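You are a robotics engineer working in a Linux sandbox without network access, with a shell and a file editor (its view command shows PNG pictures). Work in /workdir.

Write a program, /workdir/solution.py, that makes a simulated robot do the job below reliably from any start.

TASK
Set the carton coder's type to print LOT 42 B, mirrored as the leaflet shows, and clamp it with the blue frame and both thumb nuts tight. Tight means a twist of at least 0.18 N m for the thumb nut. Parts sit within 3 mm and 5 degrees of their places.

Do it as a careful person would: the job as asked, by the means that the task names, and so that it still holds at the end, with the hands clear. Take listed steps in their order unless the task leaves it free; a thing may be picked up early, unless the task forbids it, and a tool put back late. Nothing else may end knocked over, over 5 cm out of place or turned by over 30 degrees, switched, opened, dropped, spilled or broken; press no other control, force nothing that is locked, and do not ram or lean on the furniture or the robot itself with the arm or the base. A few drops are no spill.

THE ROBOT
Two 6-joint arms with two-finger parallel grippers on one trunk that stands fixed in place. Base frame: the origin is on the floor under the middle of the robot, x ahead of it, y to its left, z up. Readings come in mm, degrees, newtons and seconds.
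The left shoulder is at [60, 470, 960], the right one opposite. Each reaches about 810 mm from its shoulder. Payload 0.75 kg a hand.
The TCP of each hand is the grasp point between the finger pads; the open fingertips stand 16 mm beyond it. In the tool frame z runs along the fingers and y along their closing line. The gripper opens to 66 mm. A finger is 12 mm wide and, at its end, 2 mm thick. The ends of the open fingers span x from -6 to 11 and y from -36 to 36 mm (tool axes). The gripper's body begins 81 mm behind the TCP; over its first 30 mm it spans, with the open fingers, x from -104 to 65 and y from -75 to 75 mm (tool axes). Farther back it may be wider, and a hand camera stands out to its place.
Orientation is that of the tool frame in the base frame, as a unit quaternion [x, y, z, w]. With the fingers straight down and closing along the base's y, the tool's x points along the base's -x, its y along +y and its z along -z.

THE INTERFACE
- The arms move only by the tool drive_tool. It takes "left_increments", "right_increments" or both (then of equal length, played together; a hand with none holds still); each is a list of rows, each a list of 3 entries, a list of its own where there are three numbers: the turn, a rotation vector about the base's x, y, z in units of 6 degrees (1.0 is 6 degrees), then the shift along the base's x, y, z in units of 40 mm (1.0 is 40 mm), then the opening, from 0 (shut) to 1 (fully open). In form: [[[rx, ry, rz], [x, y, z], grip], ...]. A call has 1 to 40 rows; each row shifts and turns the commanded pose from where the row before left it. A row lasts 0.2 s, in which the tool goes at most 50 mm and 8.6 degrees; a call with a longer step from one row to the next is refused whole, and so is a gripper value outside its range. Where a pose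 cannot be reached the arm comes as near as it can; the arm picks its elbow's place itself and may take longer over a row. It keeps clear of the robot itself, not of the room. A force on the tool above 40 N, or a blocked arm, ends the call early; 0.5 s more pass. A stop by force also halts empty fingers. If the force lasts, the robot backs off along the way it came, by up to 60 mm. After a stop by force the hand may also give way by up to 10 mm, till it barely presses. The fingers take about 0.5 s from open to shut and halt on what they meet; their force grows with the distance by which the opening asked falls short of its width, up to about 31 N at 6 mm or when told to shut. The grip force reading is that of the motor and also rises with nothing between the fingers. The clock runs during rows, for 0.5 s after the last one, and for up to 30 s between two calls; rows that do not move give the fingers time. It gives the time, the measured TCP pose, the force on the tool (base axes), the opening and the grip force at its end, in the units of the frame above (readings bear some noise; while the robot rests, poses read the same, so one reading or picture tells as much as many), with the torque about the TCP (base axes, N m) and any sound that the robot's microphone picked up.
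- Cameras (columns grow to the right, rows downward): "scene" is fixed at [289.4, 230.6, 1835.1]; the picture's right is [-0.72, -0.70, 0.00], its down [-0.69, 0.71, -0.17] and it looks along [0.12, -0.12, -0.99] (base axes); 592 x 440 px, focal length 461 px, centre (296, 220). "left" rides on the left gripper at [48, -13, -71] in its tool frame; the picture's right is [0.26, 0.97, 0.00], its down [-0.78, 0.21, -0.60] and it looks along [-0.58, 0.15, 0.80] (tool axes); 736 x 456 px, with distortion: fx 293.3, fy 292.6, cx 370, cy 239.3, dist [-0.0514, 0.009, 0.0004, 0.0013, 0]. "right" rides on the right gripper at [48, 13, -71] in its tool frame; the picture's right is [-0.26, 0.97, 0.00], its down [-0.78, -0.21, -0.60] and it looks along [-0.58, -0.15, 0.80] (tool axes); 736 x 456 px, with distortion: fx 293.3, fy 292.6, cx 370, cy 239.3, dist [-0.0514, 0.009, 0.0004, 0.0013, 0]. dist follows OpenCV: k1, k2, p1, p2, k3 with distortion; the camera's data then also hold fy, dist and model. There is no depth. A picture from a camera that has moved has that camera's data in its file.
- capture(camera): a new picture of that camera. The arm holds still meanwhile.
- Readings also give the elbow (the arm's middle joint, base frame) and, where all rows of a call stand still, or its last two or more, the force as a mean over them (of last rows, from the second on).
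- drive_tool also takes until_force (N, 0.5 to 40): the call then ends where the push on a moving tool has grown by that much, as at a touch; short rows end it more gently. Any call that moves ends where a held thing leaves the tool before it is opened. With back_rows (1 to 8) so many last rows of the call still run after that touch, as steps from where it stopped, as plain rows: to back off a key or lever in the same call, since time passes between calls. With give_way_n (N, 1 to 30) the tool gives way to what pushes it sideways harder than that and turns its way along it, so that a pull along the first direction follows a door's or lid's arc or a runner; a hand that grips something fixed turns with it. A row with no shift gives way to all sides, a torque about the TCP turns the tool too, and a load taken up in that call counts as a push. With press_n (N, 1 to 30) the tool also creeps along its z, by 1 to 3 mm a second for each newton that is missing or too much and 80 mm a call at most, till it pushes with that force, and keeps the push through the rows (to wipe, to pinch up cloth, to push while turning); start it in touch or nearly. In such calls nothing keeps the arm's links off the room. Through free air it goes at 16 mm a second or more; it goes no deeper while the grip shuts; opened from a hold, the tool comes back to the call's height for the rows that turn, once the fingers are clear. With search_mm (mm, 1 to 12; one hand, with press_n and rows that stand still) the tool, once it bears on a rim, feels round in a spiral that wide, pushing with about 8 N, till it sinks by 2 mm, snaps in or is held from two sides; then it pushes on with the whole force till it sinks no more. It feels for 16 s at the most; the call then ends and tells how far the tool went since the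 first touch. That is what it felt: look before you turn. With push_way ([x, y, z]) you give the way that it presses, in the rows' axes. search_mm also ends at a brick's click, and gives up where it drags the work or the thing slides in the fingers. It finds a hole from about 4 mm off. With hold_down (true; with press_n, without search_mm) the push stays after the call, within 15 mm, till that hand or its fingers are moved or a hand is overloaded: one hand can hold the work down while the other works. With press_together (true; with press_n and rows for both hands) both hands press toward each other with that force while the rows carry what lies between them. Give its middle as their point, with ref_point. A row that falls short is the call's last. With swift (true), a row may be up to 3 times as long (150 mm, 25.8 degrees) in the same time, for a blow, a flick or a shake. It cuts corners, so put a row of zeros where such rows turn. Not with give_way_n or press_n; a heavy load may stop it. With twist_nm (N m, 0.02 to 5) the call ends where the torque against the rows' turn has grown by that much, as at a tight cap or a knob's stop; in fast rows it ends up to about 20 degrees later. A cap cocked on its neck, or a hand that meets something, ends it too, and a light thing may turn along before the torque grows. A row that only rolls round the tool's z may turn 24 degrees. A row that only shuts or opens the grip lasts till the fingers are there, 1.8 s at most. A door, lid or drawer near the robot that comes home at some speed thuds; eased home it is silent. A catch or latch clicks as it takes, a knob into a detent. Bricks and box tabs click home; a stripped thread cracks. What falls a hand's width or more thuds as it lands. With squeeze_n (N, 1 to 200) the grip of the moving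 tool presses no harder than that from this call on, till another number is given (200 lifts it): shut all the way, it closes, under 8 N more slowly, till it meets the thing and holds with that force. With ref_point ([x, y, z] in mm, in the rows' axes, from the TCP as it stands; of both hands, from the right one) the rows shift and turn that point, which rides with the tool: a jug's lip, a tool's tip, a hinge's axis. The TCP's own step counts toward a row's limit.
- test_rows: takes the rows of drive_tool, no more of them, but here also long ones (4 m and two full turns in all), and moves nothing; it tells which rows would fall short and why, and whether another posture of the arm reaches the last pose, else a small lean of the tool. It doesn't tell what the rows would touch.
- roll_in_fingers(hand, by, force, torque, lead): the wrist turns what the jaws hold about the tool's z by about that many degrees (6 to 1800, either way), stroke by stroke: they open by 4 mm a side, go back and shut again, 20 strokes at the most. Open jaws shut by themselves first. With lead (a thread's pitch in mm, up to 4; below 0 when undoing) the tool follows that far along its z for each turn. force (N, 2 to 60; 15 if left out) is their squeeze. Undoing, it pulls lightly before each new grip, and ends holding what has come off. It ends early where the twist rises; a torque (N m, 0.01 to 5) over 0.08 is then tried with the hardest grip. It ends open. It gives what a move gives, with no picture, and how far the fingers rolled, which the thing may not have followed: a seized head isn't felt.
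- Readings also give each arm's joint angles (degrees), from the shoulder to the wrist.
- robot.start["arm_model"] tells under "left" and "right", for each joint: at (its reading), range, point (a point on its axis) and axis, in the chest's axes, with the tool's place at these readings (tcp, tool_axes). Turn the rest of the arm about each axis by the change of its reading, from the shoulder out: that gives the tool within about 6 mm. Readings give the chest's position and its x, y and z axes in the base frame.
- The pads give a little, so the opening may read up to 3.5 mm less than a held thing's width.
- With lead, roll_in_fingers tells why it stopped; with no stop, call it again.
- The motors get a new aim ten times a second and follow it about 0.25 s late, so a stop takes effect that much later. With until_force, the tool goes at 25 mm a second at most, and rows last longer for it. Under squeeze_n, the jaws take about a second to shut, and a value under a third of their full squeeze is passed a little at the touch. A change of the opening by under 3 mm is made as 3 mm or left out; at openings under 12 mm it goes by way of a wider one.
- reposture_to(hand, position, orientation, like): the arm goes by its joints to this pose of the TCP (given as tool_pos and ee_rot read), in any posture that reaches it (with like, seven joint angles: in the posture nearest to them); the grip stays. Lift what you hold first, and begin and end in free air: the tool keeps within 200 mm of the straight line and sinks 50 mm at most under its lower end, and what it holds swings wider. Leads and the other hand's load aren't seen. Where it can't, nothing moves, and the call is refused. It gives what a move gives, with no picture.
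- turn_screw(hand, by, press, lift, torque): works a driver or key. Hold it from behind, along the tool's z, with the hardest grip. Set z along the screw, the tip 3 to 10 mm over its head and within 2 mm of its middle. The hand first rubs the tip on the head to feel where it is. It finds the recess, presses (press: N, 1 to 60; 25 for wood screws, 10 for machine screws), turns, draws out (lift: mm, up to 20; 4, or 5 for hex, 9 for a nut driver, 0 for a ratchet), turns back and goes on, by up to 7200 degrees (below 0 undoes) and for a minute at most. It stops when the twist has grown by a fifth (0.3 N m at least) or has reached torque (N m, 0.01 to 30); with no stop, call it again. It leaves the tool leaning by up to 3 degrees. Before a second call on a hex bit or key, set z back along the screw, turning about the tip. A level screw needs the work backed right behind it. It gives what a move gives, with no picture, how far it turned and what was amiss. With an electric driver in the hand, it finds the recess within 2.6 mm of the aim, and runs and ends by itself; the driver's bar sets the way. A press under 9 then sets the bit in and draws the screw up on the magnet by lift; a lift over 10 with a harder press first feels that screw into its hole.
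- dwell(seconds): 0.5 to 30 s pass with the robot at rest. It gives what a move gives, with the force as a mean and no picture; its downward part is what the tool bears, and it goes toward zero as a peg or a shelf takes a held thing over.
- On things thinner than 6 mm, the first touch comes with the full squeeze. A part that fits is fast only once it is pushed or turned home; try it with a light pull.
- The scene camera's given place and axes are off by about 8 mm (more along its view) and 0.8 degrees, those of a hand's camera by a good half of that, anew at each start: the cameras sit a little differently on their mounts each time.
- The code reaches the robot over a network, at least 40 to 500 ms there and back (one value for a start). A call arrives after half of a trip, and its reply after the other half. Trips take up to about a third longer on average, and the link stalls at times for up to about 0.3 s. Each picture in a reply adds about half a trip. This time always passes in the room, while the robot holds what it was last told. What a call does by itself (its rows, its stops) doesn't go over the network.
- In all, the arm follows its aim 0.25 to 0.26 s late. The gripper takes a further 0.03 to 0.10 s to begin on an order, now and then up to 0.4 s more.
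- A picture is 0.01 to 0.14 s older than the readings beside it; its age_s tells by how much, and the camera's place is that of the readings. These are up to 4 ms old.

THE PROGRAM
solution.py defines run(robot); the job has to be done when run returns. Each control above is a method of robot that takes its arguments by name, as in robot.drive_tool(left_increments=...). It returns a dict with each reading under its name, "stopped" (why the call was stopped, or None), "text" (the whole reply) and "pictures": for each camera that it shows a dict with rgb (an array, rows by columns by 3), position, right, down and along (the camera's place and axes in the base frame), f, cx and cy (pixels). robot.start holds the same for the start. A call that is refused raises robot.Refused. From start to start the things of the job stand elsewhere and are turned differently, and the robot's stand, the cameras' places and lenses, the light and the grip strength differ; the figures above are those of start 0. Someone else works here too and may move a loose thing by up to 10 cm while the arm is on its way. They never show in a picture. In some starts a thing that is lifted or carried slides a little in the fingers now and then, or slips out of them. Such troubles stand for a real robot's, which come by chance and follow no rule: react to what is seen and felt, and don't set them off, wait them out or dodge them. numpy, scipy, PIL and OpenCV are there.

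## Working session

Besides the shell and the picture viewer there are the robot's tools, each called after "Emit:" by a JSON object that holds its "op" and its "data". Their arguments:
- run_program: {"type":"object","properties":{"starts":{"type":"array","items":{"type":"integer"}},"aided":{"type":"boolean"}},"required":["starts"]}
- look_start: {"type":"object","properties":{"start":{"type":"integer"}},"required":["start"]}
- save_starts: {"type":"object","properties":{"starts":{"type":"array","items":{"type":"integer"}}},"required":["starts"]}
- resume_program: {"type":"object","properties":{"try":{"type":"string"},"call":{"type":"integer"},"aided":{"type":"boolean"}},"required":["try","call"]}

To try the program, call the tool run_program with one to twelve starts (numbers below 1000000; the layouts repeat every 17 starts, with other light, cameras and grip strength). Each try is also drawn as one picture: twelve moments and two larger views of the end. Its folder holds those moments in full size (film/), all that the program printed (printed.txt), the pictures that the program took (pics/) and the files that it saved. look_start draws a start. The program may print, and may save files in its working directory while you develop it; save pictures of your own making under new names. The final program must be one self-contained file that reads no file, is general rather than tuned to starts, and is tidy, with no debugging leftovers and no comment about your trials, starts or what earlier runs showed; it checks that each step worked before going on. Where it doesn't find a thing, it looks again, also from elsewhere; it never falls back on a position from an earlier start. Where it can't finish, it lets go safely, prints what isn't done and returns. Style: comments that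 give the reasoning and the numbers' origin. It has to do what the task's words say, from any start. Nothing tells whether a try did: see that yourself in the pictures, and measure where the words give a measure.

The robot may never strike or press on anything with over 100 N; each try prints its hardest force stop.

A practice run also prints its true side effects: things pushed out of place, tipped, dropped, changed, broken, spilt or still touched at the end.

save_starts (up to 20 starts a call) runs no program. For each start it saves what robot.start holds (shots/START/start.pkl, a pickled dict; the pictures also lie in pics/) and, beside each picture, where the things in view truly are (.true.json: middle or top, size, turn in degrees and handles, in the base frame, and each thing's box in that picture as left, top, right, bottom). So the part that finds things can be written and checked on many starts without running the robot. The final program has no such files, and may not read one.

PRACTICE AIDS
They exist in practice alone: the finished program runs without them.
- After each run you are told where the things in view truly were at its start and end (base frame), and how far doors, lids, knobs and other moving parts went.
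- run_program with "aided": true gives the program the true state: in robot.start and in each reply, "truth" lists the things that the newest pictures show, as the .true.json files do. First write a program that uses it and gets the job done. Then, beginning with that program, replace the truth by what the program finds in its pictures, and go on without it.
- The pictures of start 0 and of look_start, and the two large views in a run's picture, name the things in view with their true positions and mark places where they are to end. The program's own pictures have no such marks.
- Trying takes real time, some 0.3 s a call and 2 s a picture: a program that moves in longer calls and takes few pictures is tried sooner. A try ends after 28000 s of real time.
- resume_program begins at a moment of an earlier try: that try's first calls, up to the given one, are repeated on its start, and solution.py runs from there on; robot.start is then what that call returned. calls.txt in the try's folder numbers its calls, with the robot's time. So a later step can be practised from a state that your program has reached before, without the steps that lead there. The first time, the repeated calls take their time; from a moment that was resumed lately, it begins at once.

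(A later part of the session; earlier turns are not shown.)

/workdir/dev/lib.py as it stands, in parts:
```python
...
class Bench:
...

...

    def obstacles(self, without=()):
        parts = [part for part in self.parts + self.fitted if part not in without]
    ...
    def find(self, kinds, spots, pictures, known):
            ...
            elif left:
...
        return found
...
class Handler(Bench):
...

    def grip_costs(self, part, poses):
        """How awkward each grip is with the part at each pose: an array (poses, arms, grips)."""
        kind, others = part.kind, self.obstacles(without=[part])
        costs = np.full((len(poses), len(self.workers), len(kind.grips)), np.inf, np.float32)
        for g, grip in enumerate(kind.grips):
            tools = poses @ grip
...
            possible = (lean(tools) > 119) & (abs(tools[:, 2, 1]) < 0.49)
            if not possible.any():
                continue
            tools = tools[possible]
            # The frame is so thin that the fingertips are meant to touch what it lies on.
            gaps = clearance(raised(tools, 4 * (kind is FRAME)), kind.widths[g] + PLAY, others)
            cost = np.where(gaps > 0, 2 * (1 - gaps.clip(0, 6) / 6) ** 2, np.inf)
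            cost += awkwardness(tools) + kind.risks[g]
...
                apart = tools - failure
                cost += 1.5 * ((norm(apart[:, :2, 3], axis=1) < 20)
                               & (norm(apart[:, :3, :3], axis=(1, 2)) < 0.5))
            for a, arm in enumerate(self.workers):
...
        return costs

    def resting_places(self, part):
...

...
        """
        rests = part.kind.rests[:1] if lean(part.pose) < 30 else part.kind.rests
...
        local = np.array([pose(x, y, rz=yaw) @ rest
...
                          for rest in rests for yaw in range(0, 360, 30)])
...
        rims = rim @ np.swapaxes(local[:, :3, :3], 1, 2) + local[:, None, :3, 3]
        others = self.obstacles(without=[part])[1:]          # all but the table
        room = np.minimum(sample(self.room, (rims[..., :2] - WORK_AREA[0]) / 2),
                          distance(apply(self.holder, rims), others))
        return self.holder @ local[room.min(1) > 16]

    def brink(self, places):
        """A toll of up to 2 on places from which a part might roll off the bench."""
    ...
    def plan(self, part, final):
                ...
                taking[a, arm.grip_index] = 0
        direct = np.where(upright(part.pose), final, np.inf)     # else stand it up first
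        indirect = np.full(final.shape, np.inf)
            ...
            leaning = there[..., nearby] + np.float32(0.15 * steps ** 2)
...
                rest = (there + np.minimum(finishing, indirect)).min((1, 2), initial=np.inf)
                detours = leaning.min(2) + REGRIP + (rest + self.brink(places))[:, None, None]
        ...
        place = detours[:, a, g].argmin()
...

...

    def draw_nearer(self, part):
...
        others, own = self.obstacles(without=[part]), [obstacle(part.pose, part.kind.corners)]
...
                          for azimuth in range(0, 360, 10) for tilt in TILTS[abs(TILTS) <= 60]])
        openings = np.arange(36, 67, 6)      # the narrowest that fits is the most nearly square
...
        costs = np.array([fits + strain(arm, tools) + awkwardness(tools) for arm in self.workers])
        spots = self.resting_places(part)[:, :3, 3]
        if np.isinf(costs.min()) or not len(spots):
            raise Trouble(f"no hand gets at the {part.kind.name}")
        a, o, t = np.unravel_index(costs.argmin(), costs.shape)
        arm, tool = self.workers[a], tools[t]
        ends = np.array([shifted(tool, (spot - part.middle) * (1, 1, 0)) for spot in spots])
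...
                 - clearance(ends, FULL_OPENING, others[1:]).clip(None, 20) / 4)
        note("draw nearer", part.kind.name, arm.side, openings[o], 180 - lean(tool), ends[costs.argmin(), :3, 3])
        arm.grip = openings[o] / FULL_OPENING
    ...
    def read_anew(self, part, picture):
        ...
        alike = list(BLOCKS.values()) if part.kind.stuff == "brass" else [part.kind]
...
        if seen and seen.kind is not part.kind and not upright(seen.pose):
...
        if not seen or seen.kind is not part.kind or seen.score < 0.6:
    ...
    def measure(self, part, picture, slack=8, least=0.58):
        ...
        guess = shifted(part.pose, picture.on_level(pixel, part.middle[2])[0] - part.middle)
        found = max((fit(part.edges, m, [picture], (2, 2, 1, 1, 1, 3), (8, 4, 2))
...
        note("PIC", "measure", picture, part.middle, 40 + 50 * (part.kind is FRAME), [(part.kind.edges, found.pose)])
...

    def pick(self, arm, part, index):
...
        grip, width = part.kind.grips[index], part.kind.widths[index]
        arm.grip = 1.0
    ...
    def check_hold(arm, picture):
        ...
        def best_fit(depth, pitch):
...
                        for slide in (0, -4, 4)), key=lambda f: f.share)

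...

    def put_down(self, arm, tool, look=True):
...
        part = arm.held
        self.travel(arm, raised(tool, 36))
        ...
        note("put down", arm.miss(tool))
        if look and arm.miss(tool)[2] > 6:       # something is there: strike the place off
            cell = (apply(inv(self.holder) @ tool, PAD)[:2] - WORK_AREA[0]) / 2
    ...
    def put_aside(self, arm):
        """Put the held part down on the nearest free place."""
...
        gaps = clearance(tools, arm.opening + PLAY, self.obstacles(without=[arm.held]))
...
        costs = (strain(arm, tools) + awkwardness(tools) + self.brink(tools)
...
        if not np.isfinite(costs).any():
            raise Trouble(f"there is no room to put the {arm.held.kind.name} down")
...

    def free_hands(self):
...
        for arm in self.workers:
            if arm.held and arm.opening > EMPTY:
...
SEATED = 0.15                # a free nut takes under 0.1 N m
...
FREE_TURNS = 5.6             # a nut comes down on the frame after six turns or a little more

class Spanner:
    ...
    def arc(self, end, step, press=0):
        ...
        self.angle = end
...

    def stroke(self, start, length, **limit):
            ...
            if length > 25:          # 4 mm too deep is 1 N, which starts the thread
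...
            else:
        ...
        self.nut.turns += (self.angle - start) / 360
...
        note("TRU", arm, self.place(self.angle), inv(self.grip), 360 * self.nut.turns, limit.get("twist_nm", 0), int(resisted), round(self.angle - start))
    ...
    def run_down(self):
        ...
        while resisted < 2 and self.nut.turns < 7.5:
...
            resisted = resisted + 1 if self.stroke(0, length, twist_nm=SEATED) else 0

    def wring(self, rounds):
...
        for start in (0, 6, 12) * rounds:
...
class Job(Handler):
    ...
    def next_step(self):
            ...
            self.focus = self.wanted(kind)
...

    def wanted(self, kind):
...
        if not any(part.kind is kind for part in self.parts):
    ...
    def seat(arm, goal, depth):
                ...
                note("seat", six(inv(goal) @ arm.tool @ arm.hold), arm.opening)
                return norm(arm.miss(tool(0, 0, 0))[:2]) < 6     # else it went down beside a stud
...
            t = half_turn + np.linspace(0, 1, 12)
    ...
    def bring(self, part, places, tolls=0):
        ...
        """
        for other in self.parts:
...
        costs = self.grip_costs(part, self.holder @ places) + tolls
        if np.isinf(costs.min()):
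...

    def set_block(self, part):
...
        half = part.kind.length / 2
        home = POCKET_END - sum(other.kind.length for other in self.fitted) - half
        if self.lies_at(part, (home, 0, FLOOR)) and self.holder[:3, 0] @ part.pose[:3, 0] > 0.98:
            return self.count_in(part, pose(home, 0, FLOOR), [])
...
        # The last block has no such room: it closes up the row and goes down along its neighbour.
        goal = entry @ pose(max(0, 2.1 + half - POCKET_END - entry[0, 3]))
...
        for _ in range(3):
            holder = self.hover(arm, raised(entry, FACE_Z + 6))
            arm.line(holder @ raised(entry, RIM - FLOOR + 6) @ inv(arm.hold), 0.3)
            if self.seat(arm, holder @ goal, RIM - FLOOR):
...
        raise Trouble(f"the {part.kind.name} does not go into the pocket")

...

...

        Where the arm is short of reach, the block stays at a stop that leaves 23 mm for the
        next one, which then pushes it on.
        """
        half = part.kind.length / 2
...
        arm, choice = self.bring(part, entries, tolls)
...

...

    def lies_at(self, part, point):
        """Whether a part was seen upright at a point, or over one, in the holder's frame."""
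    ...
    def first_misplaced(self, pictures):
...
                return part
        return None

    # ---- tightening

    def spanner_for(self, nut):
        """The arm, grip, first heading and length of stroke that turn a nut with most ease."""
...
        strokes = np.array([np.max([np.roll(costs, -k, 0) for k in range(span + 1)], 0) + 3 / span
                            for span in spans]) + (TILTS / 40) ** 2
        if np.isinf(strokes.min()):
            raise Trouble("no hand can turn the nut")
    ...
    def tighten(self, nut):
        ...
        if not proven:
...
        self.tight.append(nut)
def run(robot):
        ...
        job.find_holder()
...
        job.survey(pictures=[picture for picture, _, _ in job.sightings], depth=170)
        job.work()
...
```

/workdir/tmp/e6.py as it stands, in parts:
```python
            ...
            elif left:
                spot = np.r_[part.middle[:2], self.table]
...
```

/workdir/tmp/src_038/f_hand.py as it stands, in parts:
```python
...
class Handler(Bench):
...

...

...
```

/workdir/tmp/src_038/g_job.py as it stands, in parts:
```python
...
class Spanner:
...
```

```bash
cd /workdir && cat > tmp/e7.py <<'E'
import sys;sys.path.insert(0,'dev')
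from ed import *
span('f_hand','''    def grip_costs''','''    def brink''','''    def grip_costs(self, part, poses):
        """How awkward each grip is with the part at each pose: an array (poses, arms, grips)."""
        kind, others = part.kind, self.obstacles(without=[part])
        costs = np.full((len(poses), len(self.workers), len(kind.grips)), np.inf, np.float32)
        for g, grip in enumerate(kind.grips):
            tools = poses @ grip
            # The hand leans by 60 degrees at most, and the jaws close within 30 of level.
            possible = (lean(tools) > 119) & (abs(tools[:, 2, 1]) < 0.49)
            if not possible.any():
                continue
            tools = tools[possible]
            # The frame is so thin that the fingertips are meant to touch what it lies on.
            gaps = clearance(raised(tools, 4 * (kind is FRAME)), kind.widths[g] + PLAY, others)
            cost = np.where(gaps > 0, 2 * (1 - gaps.clip(0, 6) / 6) ** 2, np.inf)
            cost += awkwardness(tools) + kind.risks[g]
            for failure in self.failures:    # whatever the cause was, another grip may avoid it
                apart = tools - failure
                cost += 1.5 * ((norm(apart[:, :2, 3], axis=1) < 20)
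                               & (norm(apart[:, :3, :3], axis=(1, 2)) < 0.5))
            for a, arm in enumerate(self.workers):
                reach = strain(arm, tools) + strain(arm, raised(tools, HOVER))
                costs[possible, a, g] = cost + reach
        return costs

    def resting_places(self, part):
        """Poses in which the part could be put down on bare table, with 16 mm all round it.

        Few strips are wide enough for the frame, so its rows are close; and as a nut fits
        between its corners, its sides are checked every 20 mm.
        """
        rests = part.kind.rests[:1] if lean(part.pose) < 30 else part.kind.rests
        step, scales = (15, np.linspace(1, 0, 5)) if part.kind is FRAME else (45, [1])
        local = np.array([pose(x, y, rz=yaw) @ rest
                          for x in range(-360, 181, 45) for y in range(-180, 91, step)
                          for rest in rests for yaw in range(0, 360, 30)])
        rim = np.vstack([part.kind.corners * (scale, 1, 1) for scale in scales])
        rims = rim @ np.swapaxes(local[:, :3, :3], 1, 2) + local[:, None, :3, 3]
        others = self.obstacles(without=[part])[1:]          # all but the table
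        room = np.minimum(sample(self.room, (rims[..., :2] - WORK_AREA[0]) / 2),
                          distance(apply(self.holder, rims), others))
        return self.holder @ local[room.min(1) > 16]

''')
sub('f_hand','''np.inf)     # else it is stood up and read first''','''np.inf)     # else stand it up first''')
sub('f_hand','''            for _ in range(3):
                rest = (there''','''            for _ in range(3):               # up to three stopovers
                rest = (there''')
sub('f_hand','''        return self.workers[a], g, places[place] @ part.kind.grips[nearby[leaning[place, a, :, g].argmin(), g]]''','''        release = nearby[leaning[place, a, :, g].argmin(), g]
        return self.workers[a], g, places[place] @ part.kind.grips[release]''')
span('f_hand','''    def draw_nearer''','''        note("draw nearer"''','''    def draw_nearer(self, part):
        """Pinch a part that no square grip reaches, never mind how, and move it within reach."""
        others, own = self.obstacles(without=[part]), [obstacle(part.pose, part.kind.corners)]
        low = lowest(part.kind, part.pose) + 5
        tools = np.array([grip_at((*part.middle[:2], low + abs(tilt) / 7), azimuth, tilt)
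                          for azimuth in range(0, 360, 10) for tilt in TILTS[abs(TILTS) <= 60]])
        openings = np.arange(36, 67, 6)      # the narrowest that fits is the most nearly square
        fits = [np.where((clearance(tools, wide, own) > 3) & (clearance(tools, wide, others) > 0),
                         wide / 10, np.inf) for wide in openings]
        costs = np.array([fits + strain(arm, tools) + awkwardness(tools) for arm in self.workers])
        spots = self.resting_places(part)[:, :3, 3]
        if np.isinf(costs.min()) or not len(spots):
            raise Trouble(f"no hand gets at the {part.kind.name}")
        a, o, t = np.unravel_index(costs.argmin(), costs.shape)
        arm, tool = self.workers[a], tools[t]
        ends = np.array([shifted(tool, (spot - part.middle) * (1, 1, 0)) for spot in spots])
        out = norm((spots - SHOULDER[arm.side])[:, :2], axis=1)
        costs = (strain(arm, ends) + abs(out - HANDY) / 50 + norm(spots - part.middle, axis=1) / 200
                 - clearance(ends, FULL_OPENING, others[1:]).clip(None, 20) / 4)
''')
sub('f_hand','''        seen, _ = self.examine(alike, np.r_[part.middle[:2], self.table], [picture], others)
        if seen and seen.kind is not part.kind and not upright(seen.pose):
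            seen, _ = self.examine([part.kind], np.r_[seen.middle[:2], self.table], [picture], others)''','''        seen, _ = self.examine(alike, self.under(part), [picture], others)
        if seen and seen.kind is not part.kind and not upright(seen.pose):
            seen, _ = self.examine([part.kind], self.under(seen), [picture], others)''')
sub('e_bench','''                spot = np.r_[part.middle[:2], self.table]
                found.append(recognise(left, spot, seen[part], known + found))''','''                found.append(recognise(left, self.under(part), seen[part], known + found))''')
sub('e_bench','''    def obstacles(self''','''    def under(self, part):
        return np.r_[part.middle[:2], self.table]

    def obstacles(self''')
sub('f_hand','''        found = max((fit(part.edges, m, [picture], (2, 2, 1, 1, 1, 3), (8, 4, 2)) for m in (guess, part.pose)),
                    key=lambda f: f.count)''','''        found = max((fit(part.edges, m, [picture], (2, 2, 1, 1, 1, 3), (8, 4, 2))
                     for m in (guess, part.pose)), key=lambda f: f.count)''')
sub('f_hand','''    def pick(self, arm, part, index):
''','''    def pick(self, arm, part, index):
        """Look at the part from just above its grip, as it may have been moved, and take it."""
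''')
sub('f_hand','''            return max((fit(moved(arm.held.edges, local), pads, [picture], (1.5, 0.5, depth, 0.2, pitch, 0.2),
                            (10, 5, 3, 2), pads @ pose(slide)) for slide in (0, -4, 4)), key=lambda f: f.share)''','''            model, spread = moved(arm.held.edges, local), (1.5, 0.5, depth, 0.2, pitch, 0.2)
            return max((fit(model, pads, [picture], spread, (10, 5, 3, 2), pads @ pose(slide))
                        for slide in (0, -4, 4)), key=lambda f: f.share)''')
sub('f_hand','''    def put_down(self, arm, tool, look=True):
''','''    def put_down(self, arm, tool, look=True):
        """Set the held part on the table with a push of 1 N; keep it if the place is taken."""
''')
sub('f_hand','''> 6:        # something is there after all: strike the place off''','''> 6:       # something is there: strike the place off''')
span('f_hand','''        tools = raised(self.resting_places(arm.held), 4)''','''        if not np.isfinite(costs).any()''','''        places = raised(self.resting_places(arm.held), 4)        # the fingertips may touch first
        tools = places @ inv(arm.hold)
        gaps = clearance(tools, arm.opening + PLAY, self.obstacles(without=[arm.held]))
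        way = norm((tools - arm.tool) / (2, 2, 2, 200), axis=(1, 2))     # 1: 90 degrees or 200 mm
        costs = (strain(arm, tools) + awkwardness(tools) + self.brink(tools)
                 - gaps.clip(None, 8) / 4 + way)
''')
sub('f_hand','''    def free_hands(self):
''','''    def free_hands(self):
        """Put down what the hands hold, and lift them out of the work."""
''')
# ---- job
sub('g_job','''        return inverse(self.arm.side, raised([self.place(angle) for angle in angles], -press) @ self.grip)''','''        places = raised([self.place(angle) for angle in angles], -press)
        return inverse(self.arm.side, places @ self.grip)''')
sub('g_job','''                arm.follow(np.vstack([arm.joints, self.arc(start + length, 5, 4)]), free=False, **limit)''','''                path = np.vstack([arm.joints, self.arc(start + length, 5, press=4)])
                arm.follow(path, free=False, **limit)''')
sub('g_job','''        self.nut.pose = raised(self.nut.pose, min(before, 6) - min(self.nut.turns, 6))       # 1 mm a turn''','''        self.nut.pose = raised(self.nut.pose, PITCH * (min(before, 6) - min(self.nut.turns, 6)))''')
sub('g_job','''FREE_TURNS = 5.6 ''','''PITCH = 1.0                  # the studs are M6
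FREE_TURNS = 5.6 ''')
sub('g_job','''            length = 24 if resisted else np.clip(360 * (FREE_TURNS - self.nut.turns), 24, self.longest)
''','''            free = 0 if resisted else 360 * (FREE_TURNS - self.nut.turns)
            length = np.clip(free, 24, self.longest)
''')
sub('g_job','''        """Twist as hard as the fingers hold, from three places in the 30 degrees between knurls."""''','''        """Twist as hard as the fingers hold, from three places between the 12 knurls."""''')
sub('g_job','''            {FRAME: self.set_frame, NUT: self.set_nut}.get(kind, self.set_block)(self.focus)''','''            step = {FRAME: self.set_frame, NUT: self.set_nut}.get(kind, self.set_block)
            step(self.focus)''')
sub('g_job','''        """The loose part of this kind, looking for it again if it is not known."""''','''        """The loose part of this kind nearest the holder, sought again if none is known."""''')
sub('g_job','''    # it may be in the way''','')
sub('g_job','''            level -= 1 + max(depth - level - 1, 0)                   # where it sinks, follow it''','''            level -= 1 + max(depth - level - 1, 0)               # where it sinks, follow it''')
sub('g_job','''< 6         # else it went down beside a stud''','''< 6     # else it went down beside a stud''')
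span('g_job','''        for other in self.parts:
            if other is not part and''','''        costs = self.grip_costs(part, self.holder @ places)''','''        for other in self.parts:
            x, y, _ = abs(apply(inv(self.holder), other.middle))
            if other is not part and x < STUD_X - 15 and y < 20:
                any_grip = np.zeros((len(self.workers), len(other.kind.grips)))
                self.put_aside(self.fetch(other, any_grip))
''')
span('g_job','''    def set_block''','''    def lies_at''','''    def set_block(self, part):
        """Stand a block in the pocket 4 mm behind the row and slide it up toward the handle."""
        half = part.kind.length / 2
        home = POCKET_END - sum(other.kind.length for other in self.fitted) - half
        if self.lies_at(part, (home, 0, FLOOR)) and self.holder[:3, 0] @ part.pose[:3, 0] > 0.98:
            return self.count_in(part, pose(home, 0, FLOOR), [])
        arm, entry, end = self.bring_block(part, home)
        # The last block has no such room: it closes up the row and goes down along its neighbour.
        goal = entry @ pose(max(0, 2.1 + half - POCKET_END - entry[0, 3]))
        note("entry", entry[0, 3], end[0, 3], home, lean(entry), goal[0, 3])
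        for _ in range(3):
            holder = self.hover(arm, raised(entry, FACE_Z + 6))
            arm.line(holder @ raised(entry, RIM - FLOOR + 6) @ inv(arm.hold), 0.3)
            if self.seat(arm, holder @ goal, RIM - FLOOR):
                return self.slide_up(arm, holder, end, home)
        raise Trouble(f"the {part.kind.name} does not go into the pocket")

    def along_row(self, part):
        return (inv(self.holder) @ part.pose)[0, 3]

    def bring_block(self, part, home):
        """Fetch a block: the arm, and the poses at which it enters the pocket and is left.

        Where the arm is short of reach, the block stays at a stop that leaves 23 mm for the
        next one, which then pushes it on.
        """
        half = part.kind.length / 2
        touch = min([home] + [self.along_row(other) - other.kind.length / 2 - half
                              for other in self.fitted])
        ends = np.array([pose(stop, 0, FLOOR, rx=roll)
                         for stop in (home, min(home, 23 + half - POCKET_END)) for roll in ROLLS])
        entries = np.array([end @ pose(min(touch - end[0, 3], 0) - 4) for end in ends])
        pushing = self.holder @ ends[:, None] @ pose(4) @ part.kind.grips
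        tolls = (np.stack([strain(arm, pushing) for arm in self.workers], 1)
                 + (0.3 * (ends[:, 0, 3] < home) + lean(ends) / 5)[:, None, None]
                 + np.where(part.kind.widths == 18, 0, np.inf))      # its ends must be free
        arm, choice = self.bring(part, entries, tolls)
        return arm, entries[choice], ends[choice]

    def slide_up(self, arm, holder, end, home):
        """Push the held block, and the row before it, along the pocket with 1 to 2 N."""
        level = (inv(holder) @ arm.tool @ arm.hold)[2, 3] - FLOOR
        for beyond, lift in (4, -2), (6, 3), (8, 5):         # lifted a little, it does not wedge
            aim = holder @ shifted(end, (beyond, 0, level + lift))
            arm.line(aim @ inv(arm.hold), 0.1, free=False)
            reached = min((inv(holder) @ arm.tool @ arm.hold)[0, 3], home)
            note("pushed", six(inv(holder @ end) @ arm.tool @ arm.hold))
            if reached > end[0, 3] - 1:
                break
        front = reached + arm.held.kind.length / 2
        for other in reversed(self.fitted):
            x = max(self.along_row(other), front + other.kind.length / 2)
            other.pose = self.holder @ pose(x, 0, FLOOR)
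            front += other.kind.length
        self.leave(arm, pose(reached, 0, FLOOR))

    def set_frame(self, part):
        """Lay the frame on the blocks' flanges; it fits either way round."""
        home = pose(0, 0, FLOOR + FOOT)
        if self.lies_at(part, home[:3, 3]):
            return self.count_in(part, home, [])
        places = home @ [pose(rz=yaw) @ pose(rx=roll) for yaw in (0, 180) for roll in ROLLS]
        arm, choice = self.bring(part, places, lean(places)[:, None, None] / 5)
        self.slip_over_studs(arm, places[choice])

    def set_nut(self, part):
        """Stand a nut on the plain tip of a free stud."""
        studs = [x for x in (STUD_X, -STUD_X)
                 if not any(self.lies_at(nut, (x, 0)) for nut in self.tight)]
        for x in studs:
            for nut in self.parts:
                if nut.kind is NUT and self.lies_at(nut, (x, 0)):        # it was left or fell there
                    return self.count_in(nut, pose(x, 0, nut.pose[2, 3] - self.table), [])
        places = np.array([pose(studs[0], 0, THREAD_START, rz=yaw) for yaw in range(0, 360, 15)])
        arm, choice = self.bring(part, places)
        self.slip_over_studs(arm, places[choice])

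''')
span('g_job','''        """Check the parts that a hand may have shifted''','''    # ---- tightening''','''        """Check the parts that nothing holds down yet; in doubt, with a second pair of views."""
        for part in self.fitted:
            loose = part.kind.stuff == self.fitted[-1].kind.stuff and part not in self.tight
            if loose and not (self.sits(part, pictures) or self.sits(part, [])):
                return part
        return None

''')
span('g_job','''        yaws, spans = np.arange''','''        if np.isinf(strokes.min())''','''        yaws, spans = np.arange(0, -360, -15), (2, 3, 4, 6, 8, 12)       # 30 to 180 degrees
        places = np.array([pose(*nut.pose[:2, 3], self.table + THREAD_END, rz=yaw) for yaw in yaws])
        costs = self.grip_costs(nut, places)[..., :len(TILTS)]           # only the deep grips
        strokes = np.array([np.max([np.roll(costs, -k, 0) for k in range(span + 1)], 0) + 3 / span
                            for span in spans]) + (TILTS / 40) ** 2
''')
sub('g_job','''            print("A nut is down and as tight as the fingers can turn it, but its twist is not proven.")''','''            print("A nut is as tight as the fingers can turn it, but its twist is not proven.")''')
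sub('g_job','''        job.survey(pictures=[picture for picture, _, _ in job.sightings], depth=170)    # up to the slips''','''        # The calibration's pictures already show much of the bench, up to the packing slips.
        job.survey(pictures=[picture for picture, _, _ in job.sightings], depth=170)''')
E
python3 tmp/e7.py && grep -n '.\{101,\}' src/*.py | grep -v 'note(' | cut -c1-190
cat > dev/same.py <<'E'
"replay a logged try and compare the calls"
import sys,os,glob;sys.path.insert(0,'/workdir/dev')
import lib,hook,numpy as np
d=sorted(glob.glob('/workdir/runs/*'+sys.argv[1]))[-1];os.makedirs('/workdir/tmp/dry'+sys.argv[1],exist_ok=True);os.chdir('/workdir/tmp/dry'+sys.argv[1])
def flat(x): return [z for y in x for z in flat(y)] if isinstance(x,(list,tuple)) else [x] if not isinstance(x,str) else []
class R(hook.Replay):
    def __getattr__(s,name):
        def call(**k):
            e=next(s.L,None);s.n+=1
            if e is None or e[0]!=name: raise hook.End((s.n,name))
            a,b=flat(list(k.values())),flat(list(e[1].values()))
            if len(a)!=len(b) or a and abs(np.subtract(a,b)).max()>.02: raise hook.End((s.n,name,len(a),len(b),len(a)==len(b) and abs(np.subtract(a,b)).max()))
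            return e[2]
        return call
lib.note=lambda *a:0;r=R(d)
try: lib.run(r);print(sys.argv[1],'same',r.n)
except hook.End as e: print(sys.argv[1],'differs',e)
E
python3 build.py; (timeout 560 python3 dev/same.py 038_start146 & timeout 560 python3 dev/same.py 038_start56; wait)
```

```text
src/b_vision.py:76:    "dark": lambda r, g, b: dark_share(r, g, b) * np.clip((0.3 - abs(r - b) / (g + 40)) / 0.1, 0, 1),
src/c_parts.py:43:                 [(3.4, -4.9), (-1.5, -4.9), (-3.2, -3.7), (-3.2, -2.1), (-1.5, -0.9), (3.4, -0.9)]]),
src/c_parts.py:46:    "1": (12.0, [[(-3.4, -7), (3.4, -7), (3.4, -4.9), (0.9, -4.9), (0.9, 4.8), (3.3, 2.4), (3.4, 4.8),
src/c_parts.py:48:    "A": (18.8, [[(-6.4, -7), (-3.6, -7), (-2.3, -3.4), (2.3, -3.4), (3.6, -7), (6.4, -7), (1.7, 7.2),
src/g_job.py:283:        return norm((inv(self.holder) @ part.pose)[:len(point), 3] - point) < 4 and lean(part.pose) < 15
038_start146 differs (84, 'drive_tool', 42, 42, np.float64(0.03283914250967829))
038_start56 differs (94, 'drive_tool', 42, 42, np.float64(0.021042618779540556))
```

```bash
cd /workdir && python3 - <<'E'
import sys;sys.path.insert(0,'dev')
from ed import *
sub('b_vision','''dark_share(r, g, b) * np.clip((0.3 - abs(r - b) / (g + 40)) / 0.1, 0, 1),''','''(dark_share(r, g, b)
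                             * np.clip((0.3 - abs(r - b) / (g + 40)) / 0.1, 0, 1)),''')
sub('c_parts','''(-3.2, -2.1), (-1.5, -0.9), (3.4, -0.9)]]),''','''(-3.2, -2.1), (-1.5, -0.9),
                  (3.4, -0.9)]]),''')
sub('c_parts',''' (3.4, 4.8),
                  (0.9, 7.1)''','''
                  (3.4, 4.8), (0.9, 7.1)''')
sub('c_parts',''' (1.7, 7.2),
                  (-1.7, 7.2)''','''
                  (1.7, 7.2), (-1.7, 7.2)''')
sub('g_job','''        return norm((inv(self.holder) @ part.pose)[:len(point), 3] - point) < 4 and lean(part.pose) < 15''','''        seen = (inv(self.holder) @ part.pose)[:len(point), 3]
        return norm(seen - point) < 4 and lean(part.pose) < 15''')
E
python3 build.py; sed -i 's/max()>.02/max()>.15/' dev/same.py; (timeout 560 python3 dev/same.py 038_start146 & timeout 560 python3 dev/same.py 038_start56; wait); ./w 038_start146 76 86
```

```text
038_start146 differs (89, 'drive_tool', 266, 154, False)
038_start56 differs (220, 'drive_tool', 49, 49, np.float64(0.16663825555031106))
76 spot [399. 23. 749.] 1 0.82 [402.18 20.26 770.12] 3
76 spot [442. 80. 749.] nut 0.90 [438.8 78.36 761.43] 1
81 spot [460. -187. 749.] nut 0.87 [457.11 -181.68 761.67] 3
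81 parts frame 0.86 2, B 0.89 0, LOT 0.84 15, 1 0.82 2, 4 0.82 2, 2 0.81 1, 7 0.79 0, A 0.76 1, nut 0.90 1, nut 0.87 3,
81 plan LOT right 0 -7.50 0.04 6.27 2.02
83 measure LOT 0.93 193 [-0.3 0.36 -1.93 0.36 0.33 -0.81]
86 shut [-1.16 -0.64 -0.87] 17.40 18.00
```

```bash
cd /workdir && python3 build.py dev && rm -f runs/03[0-6]*/near.pkl runs/03[0-6]*/views.pkl runs/03[0-6]*/state*.pkl; df -h . | tail -1
```

```text
/dev/vda        252G   19G   63G  23% /
```

Emit:
{"op": "run_program", "data": {"starts": [210,257,247,281,215,116,95,44]}}

```text
start 210: the program ran to its end; ended at 349 s after 194 calls; force stops 0; side effects: none; picture: runs/044_start210/film.png
truly, at the start (base frame, mm): letter b type block middle [645.0, -403.0, 772.0], turned 17.0 degrees; figure two type block middle [687.0, -439.0, 766.0], turned 44.0 degrees; figure four type block middle [709.0, -414.0, 772.0], turned 179.0 degrees; word lot type block middle [471.0, -585.0, 772.0], turned -169.0 degrees; clamp frame middle [557.0, -703.0, 773.0], turned -81.0 degrees; thumb nut middle [725.0, -464.0, 770.0], turned 147.0 degrees; thumb nut middle [601.0, -545.0, 770.0], turned -114.0 degrees; figure seven type block middle [541.0, -522.0, 780.0], turned -101.0 degrees; figure one type block middle [558.0, -433.0, 780.0], turned -101.0 degrees; type board middle [561.0, -418.0, 762.0], turned -101.0 degrees; letter a type block middle [580.0, -320.0, 780.0], turned -101.0 degrees
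truly, at the end (base frame, mm): letter b type block middle [645.0, -403.0, 772.0], turned 17.0 degrees; figure two type block middle [687.0, -439.0, 766.0], turned 44.0 degrees; figure four type block middle [709.0, -414.0, 772.0], turned 179.0 degrees; word lot type block middle [471.0, -585.0, 772.0], turned -169.0 degrees; clamp frame middle [557.0, -703.0, 773.0], turned -81.0 degrees; thumb nut middle [725.0, -464.0, 770.0], turned 147.0 degrees; thumb nut middle [601.0, -545.0, 770.0], turned -114.0 degrees; figure seven type block middle [541.0, -522.0, 780.0], turned -101.0 degrees; figure one type block middle [558.0, -433.0, 780.0], turned -101.0 degrees; type board middle [561.0, -418.0, 762.0], turned -101.0 degrees
truly, parts that move: rear open box tuck flap turns from 10 (shut) to 80 (open) degrees: 62 at the start, 62 to 62 on the way, 62 at the end; rear open box lid turns from 0 (shut) to 115 (open) degrees: 115 at the start, 115 to 115 on the way, 115 at the end; rear open box left dust flap turns from 0 (shut) to 150 (open) degrees: 112 at the start, 112 to 112 on the way, 112 at the end
Trying again: no hand reaches the place of the LOT
Trying again: no hand reaches the place of the LOT
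Trying again: no hand reaches the place of the LOT
Trying again: no hand reaches the place of the LOT
Trying again: no hand reaches the place of the LOT
Trying again: no hand reaches the place of the LOT
Trying again: no hand reaches the place of the LOT
Trying again: no hand reaches the place of the LOT
Trying again: no hand reaches the place of the LOT
Giving up: no hand reaches the place of the LOT.  Not done: the LOT is not in its place, the 4 is not in its place, the 2 is not in its place, the B is not in its place, the frame is not in its place, the nut is not in its place, the nut is not in its place, a nut is not tight, a nut is not tight.

start 257: the program ran to its end; ended at 1489 s after 671 calls; force stops 0; side effects: none; picture: runs/044_start257/film.png
truly, at the start (base frame, mm): letter b type block middle [409.0, -23.0, 780.0], turned 40.0 degrees; figure two type block middle [475.0, 176.0, 772.0], turned 112.0 degrees; figure four type block middle [334.0, -22.0, 772.0], turned -99.0 degrees; word lot type block middle [545.0, 193.0, 772.0], turned -72.0 degrees; clamp frame middle [407.0, -155.0, 774.0], turned -75.0 degrees; thumb nut middle [452.0, 260.0, 771.0], turned 64.0 degrees; thumb nut middle [308.0, 122.0, 771.0], turned -175.0 degrees; frame rest middle [407.0, -155.0, 765.0], turned -75.0 degrees; figure one type block middle [377.0, 100.0, 780.0], turned -84.0 degrees; figure seven type block middle [387.0, 9.0, 780.0], turned -84.0 degrees; type board middle [375.0, 115.0, 763.0], turned -84.0 degrees; letter a type block middle [364.0, 214.0, 780.0], turned -84.0 degrees; type holder middle [526.0, -21.0, 780.0], turned -82.0 degrees; leaflet middle [618.0, -329.0, 891.0], turned -127.0 degrees
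truly, at the end (base frame, mm): letter b type block middle [516.0, 56.0, 786.0], turned -82.0 degrees; figure two type block middle [518.0, 40.0, 786.0], turned -82.0 degrees; figure four type block middle [520.0, 25.0, 786.0], turned -82.0 degrees; word lot type block middle [524.0, -1.0, 786.0], turned -82.0 degrees; clamp frame middle [521.0, 23.0, 783.0], turned -82.0 degrees; thumb nut middle [511.0, 93.0, 798.0], turned -71.0 degrees; thumb nut middle [530.0, -46.0, 798.0], turned 47.0 degrees; letter a type block middle [364.0, 214.0, 780.0], turned -84.0 degrees; leaflet middle [618.0, -329.0, 891.0], turned -127.0 degrees
truly, parts that move: rear open box tuck flap turns from 10 (shut) to 80 (open) degrees: 62 at the start, 62 to 62 on the way, 62 at the end; rear open box lid turns from 0 (shut) to 115 (open) degrees: 115 at the start, 115 to 115 on the way, 115 at the end; rear open box right dust flap turns from 0 (shut) to 150 (open) degrees: 112 at the start, 112 to 112 on the way, 112 at the end

start 247: the program ran to its end; ended at 1454 s after 622 calls; force stops 0; side effects: none; picture: runs/044_start247/film.png
truly, at the start (base frame, mm): letter b type block middle [285.0, 131.0, 773.0], turned 169.0 degrees; figure two type block middle [344.0, -209.0, 773.0], turned 30.0 degrees; figure four type block middle [277.0, 36.0, 773.0], turned 103.0 degrees; word lot type block middle [371.0, 227.0, 773.0], turned 0.0 degrees; clamp frame middle [299.0, -336.0, 775.0], turned -64.0 degrees; thumb nut middle [496.0, -5.0, 772.0], turned 140.0 degrees; thumb nut middle [274.0, -15.0, 772.0], turned 2.0 degrees; letter a type block middle [346.0, 98.0, 781.0], turned -96.0 degrees; figure one type block middle [335.0, -17.0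, 781.0], turned -96.0 degrees; figure seven type block middle [326.0, -107.0, 781.0], turned -96.0 degrees; type board middle [336.0, -2.0, 764.0], turned -96.0 degrees; type holder middle [453.0, -189.0, 782.0], turned -96.0 degrees; frame rest middle [299.0, -336.0, 766.0], turned -64.0 degrees; rear open box tuck flap middle [659.0, -298.0, 932.0], turned to 62.0 degrees (shut 10.0, open 80.0); leaflet middle [470.0, -511.0, 893.0], turned -141.0 degrees; marker cap middle [590.0, 98.0, 768.0], turned 2.0 degrees
truly, at the end (base frame, mm): letter b type block middle [462.0, -112.0, 787.0], turned -96.0 degrees; figure two type block middle [460.0, -128.0, 787.0], turned -96.0 degrees; figure four type block middle [458.0, -143.0, 787.0], turned -96.0 degrees; word lot type block middle [456.0, -169.0, 787.0], turned -96.0 degrees; clamp frame middle [459.0, -144.0, 785.0], turned -96.0 degrees; thumb nut middle [451.0, -214.0, 799.0], turned -58.0 degrees; thumb nut middle [465.0, -75.0, 800.0], turned -83.0 degrees; leaflet middle [470.0, -511.0, 893.0], turned -141.0 degrees; frame rest middle [299.0, -336.0, 766.0], turned -64.0 degrees
truly, parts that move: rear open box tuck flap turns from 10 (shut) to 80 (open) degrees: 62 at the start, 62 to 62 on the way, 62 at the end; rear open box lid turns from 0 (shut) to 115 (open) degrees: 115 at the start, 115 to 115 on the way, 115 at the end; rear open box right dust flap turns from 0 (shut) to 150 (open) degrees: 112 at the start, 112 to 112 on the way, 112 at the end; rear open box left dust flap turns from 0 (shut) to 150 (open) degrees: 112 at the start, 112 to 112 on the way, 112 at the end
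Trying again: the LOT is not where it was

start 281: the program ran to its end; ended at 1543 s after 688 calls; force stops 0; side effects: none; picture: runs/044_start281/film.png
truly, at the start (base frame, mm): letter b type block middle [340.0, 176.0, 772.0], turned 169.0 degrees; figure two type block middle [399.0, -165.0, 772.0], turned 30.0 degrees; figure four type block middle [331.0, 81.0, 772.0], turned 103.0 degrees; word lot type block middle [426.0, 272.0, 772.0], turned 0.0 degrees; clamp frame middle [354.0, -291.0, 774.0], turned -64.0 degrees; thumb nut middle [551.0, 40.0, 771.0], turned 140.0 degrees; thumb nut middle [329.0, 30.0, 771.0], turned 2.0 degrees; letter a type block middle [401.0, 142.0, 780.0], turned -96.0 degrees; figure one type block middle [389.0, 28.0, 780.0], turned -96.0 degrees; type board middle [391.0, 43.0, 763.0], turned -96.0 degrees; figure seven type block middle [380.0, -63.0, 780.0], turned -96.0 degrees; frame rest middle [354.0, -291.0, 765.0], turned -64.0 degrees; type holder middle [508.0, -144.0, 781.0], turned -96.0 degrees; marker pen middle [648.0, 90.0, 768.0], turned 2.0 degrees; marker cap middle [645.0, 143.0, 767.0], turned 2.0 degrees; rear open box tuck flap middle [713.0, -253.0, 931.0], turned to 62.0 degrees (shut 10.0, open 80.0)
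truly, at the end (base frame, mm): letter b type block middle [516.0, -67.0, 786.0], turned -96.0 degrees; figure two type block middle [515.0, -83.0, 786.0], turned -96.0 degrees; figure four type block middle [513.0, -98.0, 786.0], turned -96.0 degrees; word lot type block middle [510.0, -124.0, 786.0], turned -96.0 degrees; clamp frame middle [513.0, -100.0, 783.0], turned -96.0 degrees; thumb nut middle [505.0, -169.0, 798.0], turned -41.0 degrees; thumb nut middle [520.0, -30.0, 798.0], turned -47.0 degrees; leaflet middle [525.0, -466.0, 891.0], turned -141.0 degrees; frame rest middle [353.0, -291.0, 765.0], turned -64.0 degrees
truly, parts that move: rear open box tuck flap turns from 10 (shut) to 80 (open) degrees: 62 at the start, 62 to 62 on the way, 62 at the end; rear open box lid turns from 0 (shut) to 115 (open) degrees: 115 at the start, 115 to 115 on the way, 115 at the end; rear open box right dust flap turns from 0 (shut) to 150 (open) degrees: 112 at the start, 112 to 112 on the way, 112 at the end

start 215: the program ran to its end; ended at 1862 s after 718 calls; force stops 0; side effects: none; picture: runs/044_start215/film.png
truly, at the start (base frame, mm): letter b type block middle [440.0, 105.0, 771.0], turned -146.0 degrees; figure two type block middle [491.0, 98.0, 771.0], turned 112.0 degrees; figure four type block middle [269.0, 113.0, 771.0], turned -126.0 degrees; word lot type block middle [444.0, 40.0, 771.0], turned -64.0 degrees; clamp frame middle [347.0, -283.0, 773.0], turned -104.0 degrees; thumb nut middle [458.0, 221.0, 770.0], turned -72.0 degrees; thumb nut middle [332.0, 254.0, 770.0], turned 15.0 degrees; letter a type block middle [319.0, 121.0, 779.0], turned -86.0 degrees; figure one type block middle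 [326.0, 6.0, 779.0], turned -86.0 degrees; figure seven type block middle [332.0, -85.0, 779.0], turned -86.0 degrees; type board middle [325.0, 21.0, 762.0], turned -86.0 degrees; frame rest middle [347.0, -283.0, 764.0], turned -104.0 degrees; type holder middle [471.0, -145.0, 780.0], turned -86.0 degrees; rear open box tuck flap middle [691.0, -219.0, 930.0], turned to 62.0 degrees (shut 10.0, open 80.0); marker cap middle [560.0, 160.0, 766.0], turned 12.0 degrees; marker pen middle [571.0, 109.0, 767.0], turned 12.0 degrees
truly, at the end (base frame, mm): letter b type block middle [466.0, -65.0, 785.0], turned -87.0 degrees; figure two type block middle [467.0, -83.0, 785.0], turned -87.0 degrees; figure four type block middle [468.0, -98.0, 785.0], turned -87.0 degrees; word lot type block middle [470.0, -124.0, 785.0], turned -87.0 degrees; clamp frame middle [469.0, -100.0, 783.0], turned -87.0 degrees; thumb nut middle [472.0, -170.0, 798.0], turned 149.0 degrees; thumb nut middle [464.0, -30.0, 798.0], turned 138.0 degrees; leaflet middle [540.0, -459.0, 891.0], turned -131.0 degrees; frame rest middle [346.0, -283.0, 764.0], turned -104.0 degrees; letter a type block middle [319.0, 121.0, 779.0], turned -86.0 degrees
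truly, parts that move: rear open box tuck flap turns from 10 (shut) to 80 (open) degrees: 62 at the start, 62 to 62 on the way, 62 at the end; rear open box lid turns from 0 (shut) to 115 (open) degrees: 115 at the start, 115 to 115 on the way, 115 at the end; rear open box right dust flap turns from 0 (shut) to 150 (open) degrees: 112 at the start, 112 to 112 on the way, 112 at the end; rear open box left dust flap turns from 0 (shut) to 150 (open) degrees: 112 at the start, 112 to 112 on the way, 112 at the end
Trying again: the nut does not go over the stud

start 116: the program ran to its end; ended at 1691 s after 761 calls; force stops 0; side effects: none; picture: runs/044_start116/film.png
truly, at the start (base frame, mm): letter b type block middle [314.0, -94.0, 760.0], turned 18.0 degrees; figure two type block middle [398.0, 351.0, 760.0], turned -142.0 degrees; figure four type block middle [511.0, 205.0, 760.0], turned 121.0 degrees; word lot type block middle [574.0, 112.0, 762.0], turned 54.0 degrees; clamp frame middle [375.0, -219.0, 761.0], turned -89.0 degrees; thumb nut middle [458.0, 35.0, 758.0], turned 152.0 degrees; thumb nut middle [407.0, -92.0, 758.0], turned 61.0 degrees; figure one type block middle [394.0, 120.0, 768.0], turned -94.0 degrees; figure seven type block middle [388.0, 30.0, 768.0], turned -94.0 degrees; type board middle [395.0, 135.0, 750.0], turned -94.0 degrees; letter a type block middle [402.0, 235.0, 768.0], turned -94.0 degrees; frame rest middle [375.0, -219.0, 752.0], turned -89.0 degrees; type holder middle [519.0, -48.0, 768.0], turned -94.0 degrees; leaflet middle [547.0, -369.0, 879.0], turned -139.0 degrees; marker pen middle [651.0, 192.0, 755.0], turned 4.0 degrees; rear open box tuck flap middle [728.0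, -150.0, 918.0], turned to 62.0 degrees (shut 10.0, open 80.0)
truly, at the end (base frame, mm): letter b type block middle [524.0, 29.0, 774.0], turned -94.0 degrees; figure two type block middle [523.0, 13.0, 774.0], turned -94.0 degrees; figure four type block middle [522.0, -2.0, 774.0], turned -94.0 degrees; word lot type block middle [520.0, -28.0, 774.0], turned -94.0 degrees; clamp frame middle [522.0, -3.0, 771.0], turned 86.0 degrees; thumb nut middle [517.0, -73.0, 786.0], turned 93.0 degrees; thumb nut middle [526.0, 67.0, 786.0], turned -36.0 degrees; leaflet middle [547.0, -369.0, 879.0], turned -139.0 degrees; letter a type block middle [402.0, 235.0, 768.0], turned -94.0 degrees; frame rest middle [375.0, -218.0, 752.0], turned -89.0 degrees
truly, parts that move: rear open box tuck flap turns from 10 (shut) to 80 (open) degrees: 62 at the start, 62 to 62 on the way, 62 at the end; rear open box lid turns from 0 (shut) to 115 (open) degrees: 115 at the start, 115 to 115 on the way, 115 at the end; rear open box right dust flap turns from 0 (shut) to 150 (open) degrees: 112 at the start, 112 to 112 on the way, 112 at the end
Trying again: the B is not where it was
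Trying again: the right arm halted: stopped in row 36 (right hand): the held thing left the tool; the commanded pose is now the measured one

start 95: the program ran to its end; ended at 2099 s after 995 calls; force stops 0; side effects: none; picture: runs/044_start95/film.png
truly, at the start (base frame, mm): letter b type block middle [406.0, 315.0, 754.0], turned 104.0 degrees; figure two type block middle [601.0, 320.0, 754.0], turned 52.0 degrees; figure four type block middle [571.0, 190.0, 754.0], turned -162.0 degrees; word lot type block middle [411.0, 4.0, 759.0], turned 117.0 degrees; clamp frame middle [384.0, -147.0, 755.0], turned -74.0 degrees; thumb nut middle [328.0, -18.0, 752.0], turned -124.0 degrees; thumb nut middle [500.0, 178.0, 752.0], turned -58.0 degrees; letter a type block middle [457.0, 276.0, 762.0], turned -103.0 degrees; figure one type block middle [432.0, 164.0, 762.0], turned -103.0 degrees; type board middle [436.0, 179.0, 744.0], turned -103.0 degrees; marker cap middle [678.0, 234.0, 748.0], turned -4.0 degrees; figure seven type block middle [413.0, 75.0, 762.0], turned -103.0 degrees; frame rest middle [384.0, -147.0, 746.0], turned -74.0 degrees; marker pen middle [675.0, 181.0, 749.0], turned -4.0 degrees; type holder middle [510.0, -37.0, 762.0], turned -102.0 degrees; packing slip middle [814.0, 242.0, 741.0], turned 72.0 degrees
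truly, at the end (base frame, mm): letter b type block middle [527.0, 40.0, 768.0], turned -102.0 degrees; figure two type block middle [524.0, 24.0, 768.0], turned -102.0 degrees; figure four type block middle [520.0, 9.0, 768.0], turned -102.0 degrees; word lot type block middle [515.0, -17.0, 768.0], turned -102.0 degrees; clamp frame middle [521.0, 8.0, 765.0], turned 78.0 degrees; thumb nut middle [534.0, 76.0, 780.0], turned 85.0 degrees; thumb nut middle [505.0, -61.0, 780.0], turned -124.0 degrees; leaflet middle [492.0, -358.0, 873.0], turned -147.0 degrees; letter a type block middle [457.0, 276.0, 762.0], turned -103.0 degrees; sweet sachet middle [523.0, -546.0, 749.0], turned 158.0 degrees; sweet sachet middle [536.0, -530.0, 743.0], turned 99.0 degrees; sweet sachet middle [544.0, -587.0, 754.0], turned 114.0 degrees; sweet sachet middle [515.0, -645.0, 743.0], turned -122.0 degrees
truly, parts that move: rear open box tuck flap turns from 10 (shut) to 80 (open) degrees: 62 at the start, 62 to 62 on the way, 62 at the end; rear open box lid turns from 0 (shut) to 115 (open) degrees: 115 at the start, 115 to 115 on the way, 115 at the end; rear open box right dust flap turns from 0 (shut) to 150 (open) degrees: 112 at the start, 112 to 112 on the way, 112 at the end; rear open box left dust flap turns from 0 (shut) to 150 (open) degrees: 112 at the start, 112 to 112 on the way, 112 at the end
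Trying again: the LOT is not where it was
Trying again: the 4 does not sit in its place
Trying again: the 4 is not where it was
Trying again: the right arm halted: stopped in row 3 (right hand): the held thing left the tool; the commanded pose is now the measured one
Trying again: the nut does not sit in its place

start 44: the program ran to its end; ended at 1372 s after 599 calls; force stops 0; side effects: none; picture: runs/044_start44/film.png
truly, at the start (base frame, mm): letter b type block middle [347.0, 277.0, 766.0], turned 104.0 degrees; figure two type block middle [542.0, 281.0, 766.0], turned 52.0 degrees; figure four type block middle [512.0, 152.0, 766.0], turned -162.0 degrees; word lot type block middle [352.0, -35.0, 772.0], turned 117.0 degrees; clamp frame middle [325.0, -186.0, 768.0], turned -74.0 degrees; thumb nut middle [269.0, -57.0, 765.0], turned -124.0 degrees; thumb nut middle [441.0, 139.0, 765.0], turned -58.0 degrees; figure seven type block middle [353.0, 37.0, 774.0], turned -103.0 degrees; figure one type block middle [373.0, 125.0, 774.0], turned -103.0 degrees; frame rest middle [325.0, -186.0, 759.0], turned -74.0 degrees; letter a type block middle [398.0, 238.0, 774.0], turned -103.0 degrees; type board middle [376.0, 140.0, 757.0], turned -103.0 degrees; type holder middle [451.0, -75.0, 775.0], turned -102.0 degrees; leaflet middle [433.0, -397.0, 886.0], turned -147.0 degrees; rear open box tuck flap middle [643.0, -206.0, 925.0], turned to 62.0 degrees (shut 10.0, open 80.0); marker pen middle [616.0, 143.0, 762.0], turned -4.0 degrees
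truly, at the end (base frame, mm): letter b type block middle [468.0, 1.0, 780.0], turned -102.0 degrees; figure two type block middle [464.0, -14.0, 780.0], turned -102.0 degrees; figure four type block middle [461.0, -29.0, 780.0], turned -102.0 degrees; word lot type block middle [456.0, -55.0, 780.0], turned -102.0 degrees; clamp frame middle [461.0, -32.0, 778.0], turned 78.0 degrees; thumb nut middle [475.0, 37.0, 793.0], turned -165.0 degrees; thumb nut middle [446.0, -100.0, 793.0], turned -71.0 degrees; leaflet middle [433.0, -397.0, 886.0], turned -147.0 degrees; letter a type block middle [398.0, 238.0, 774.0], turned -103.0 degrees; frame rest middle [322.0, -187.0, 759.0], turned -74.0 degrees; sweet sachet middle [465.0, -695.0, 762.0], turned -115.0 degrees
truly, parts that move: rear open box tuck flap turns from 10 (shut) to 80 (open) degrees: 62 at the start, 62 to 62 on the way, 62 at the end; rear open box lid turns from 0 (shut) to 115 (open) degrees: 115 at the start, 115 to 115 on the way, 115 at the end; rear open box right dust flap turns from 0 (shut) to 150 (open) degrees: 112 at the start, 112 to 112 on the way, 112 at the end
```

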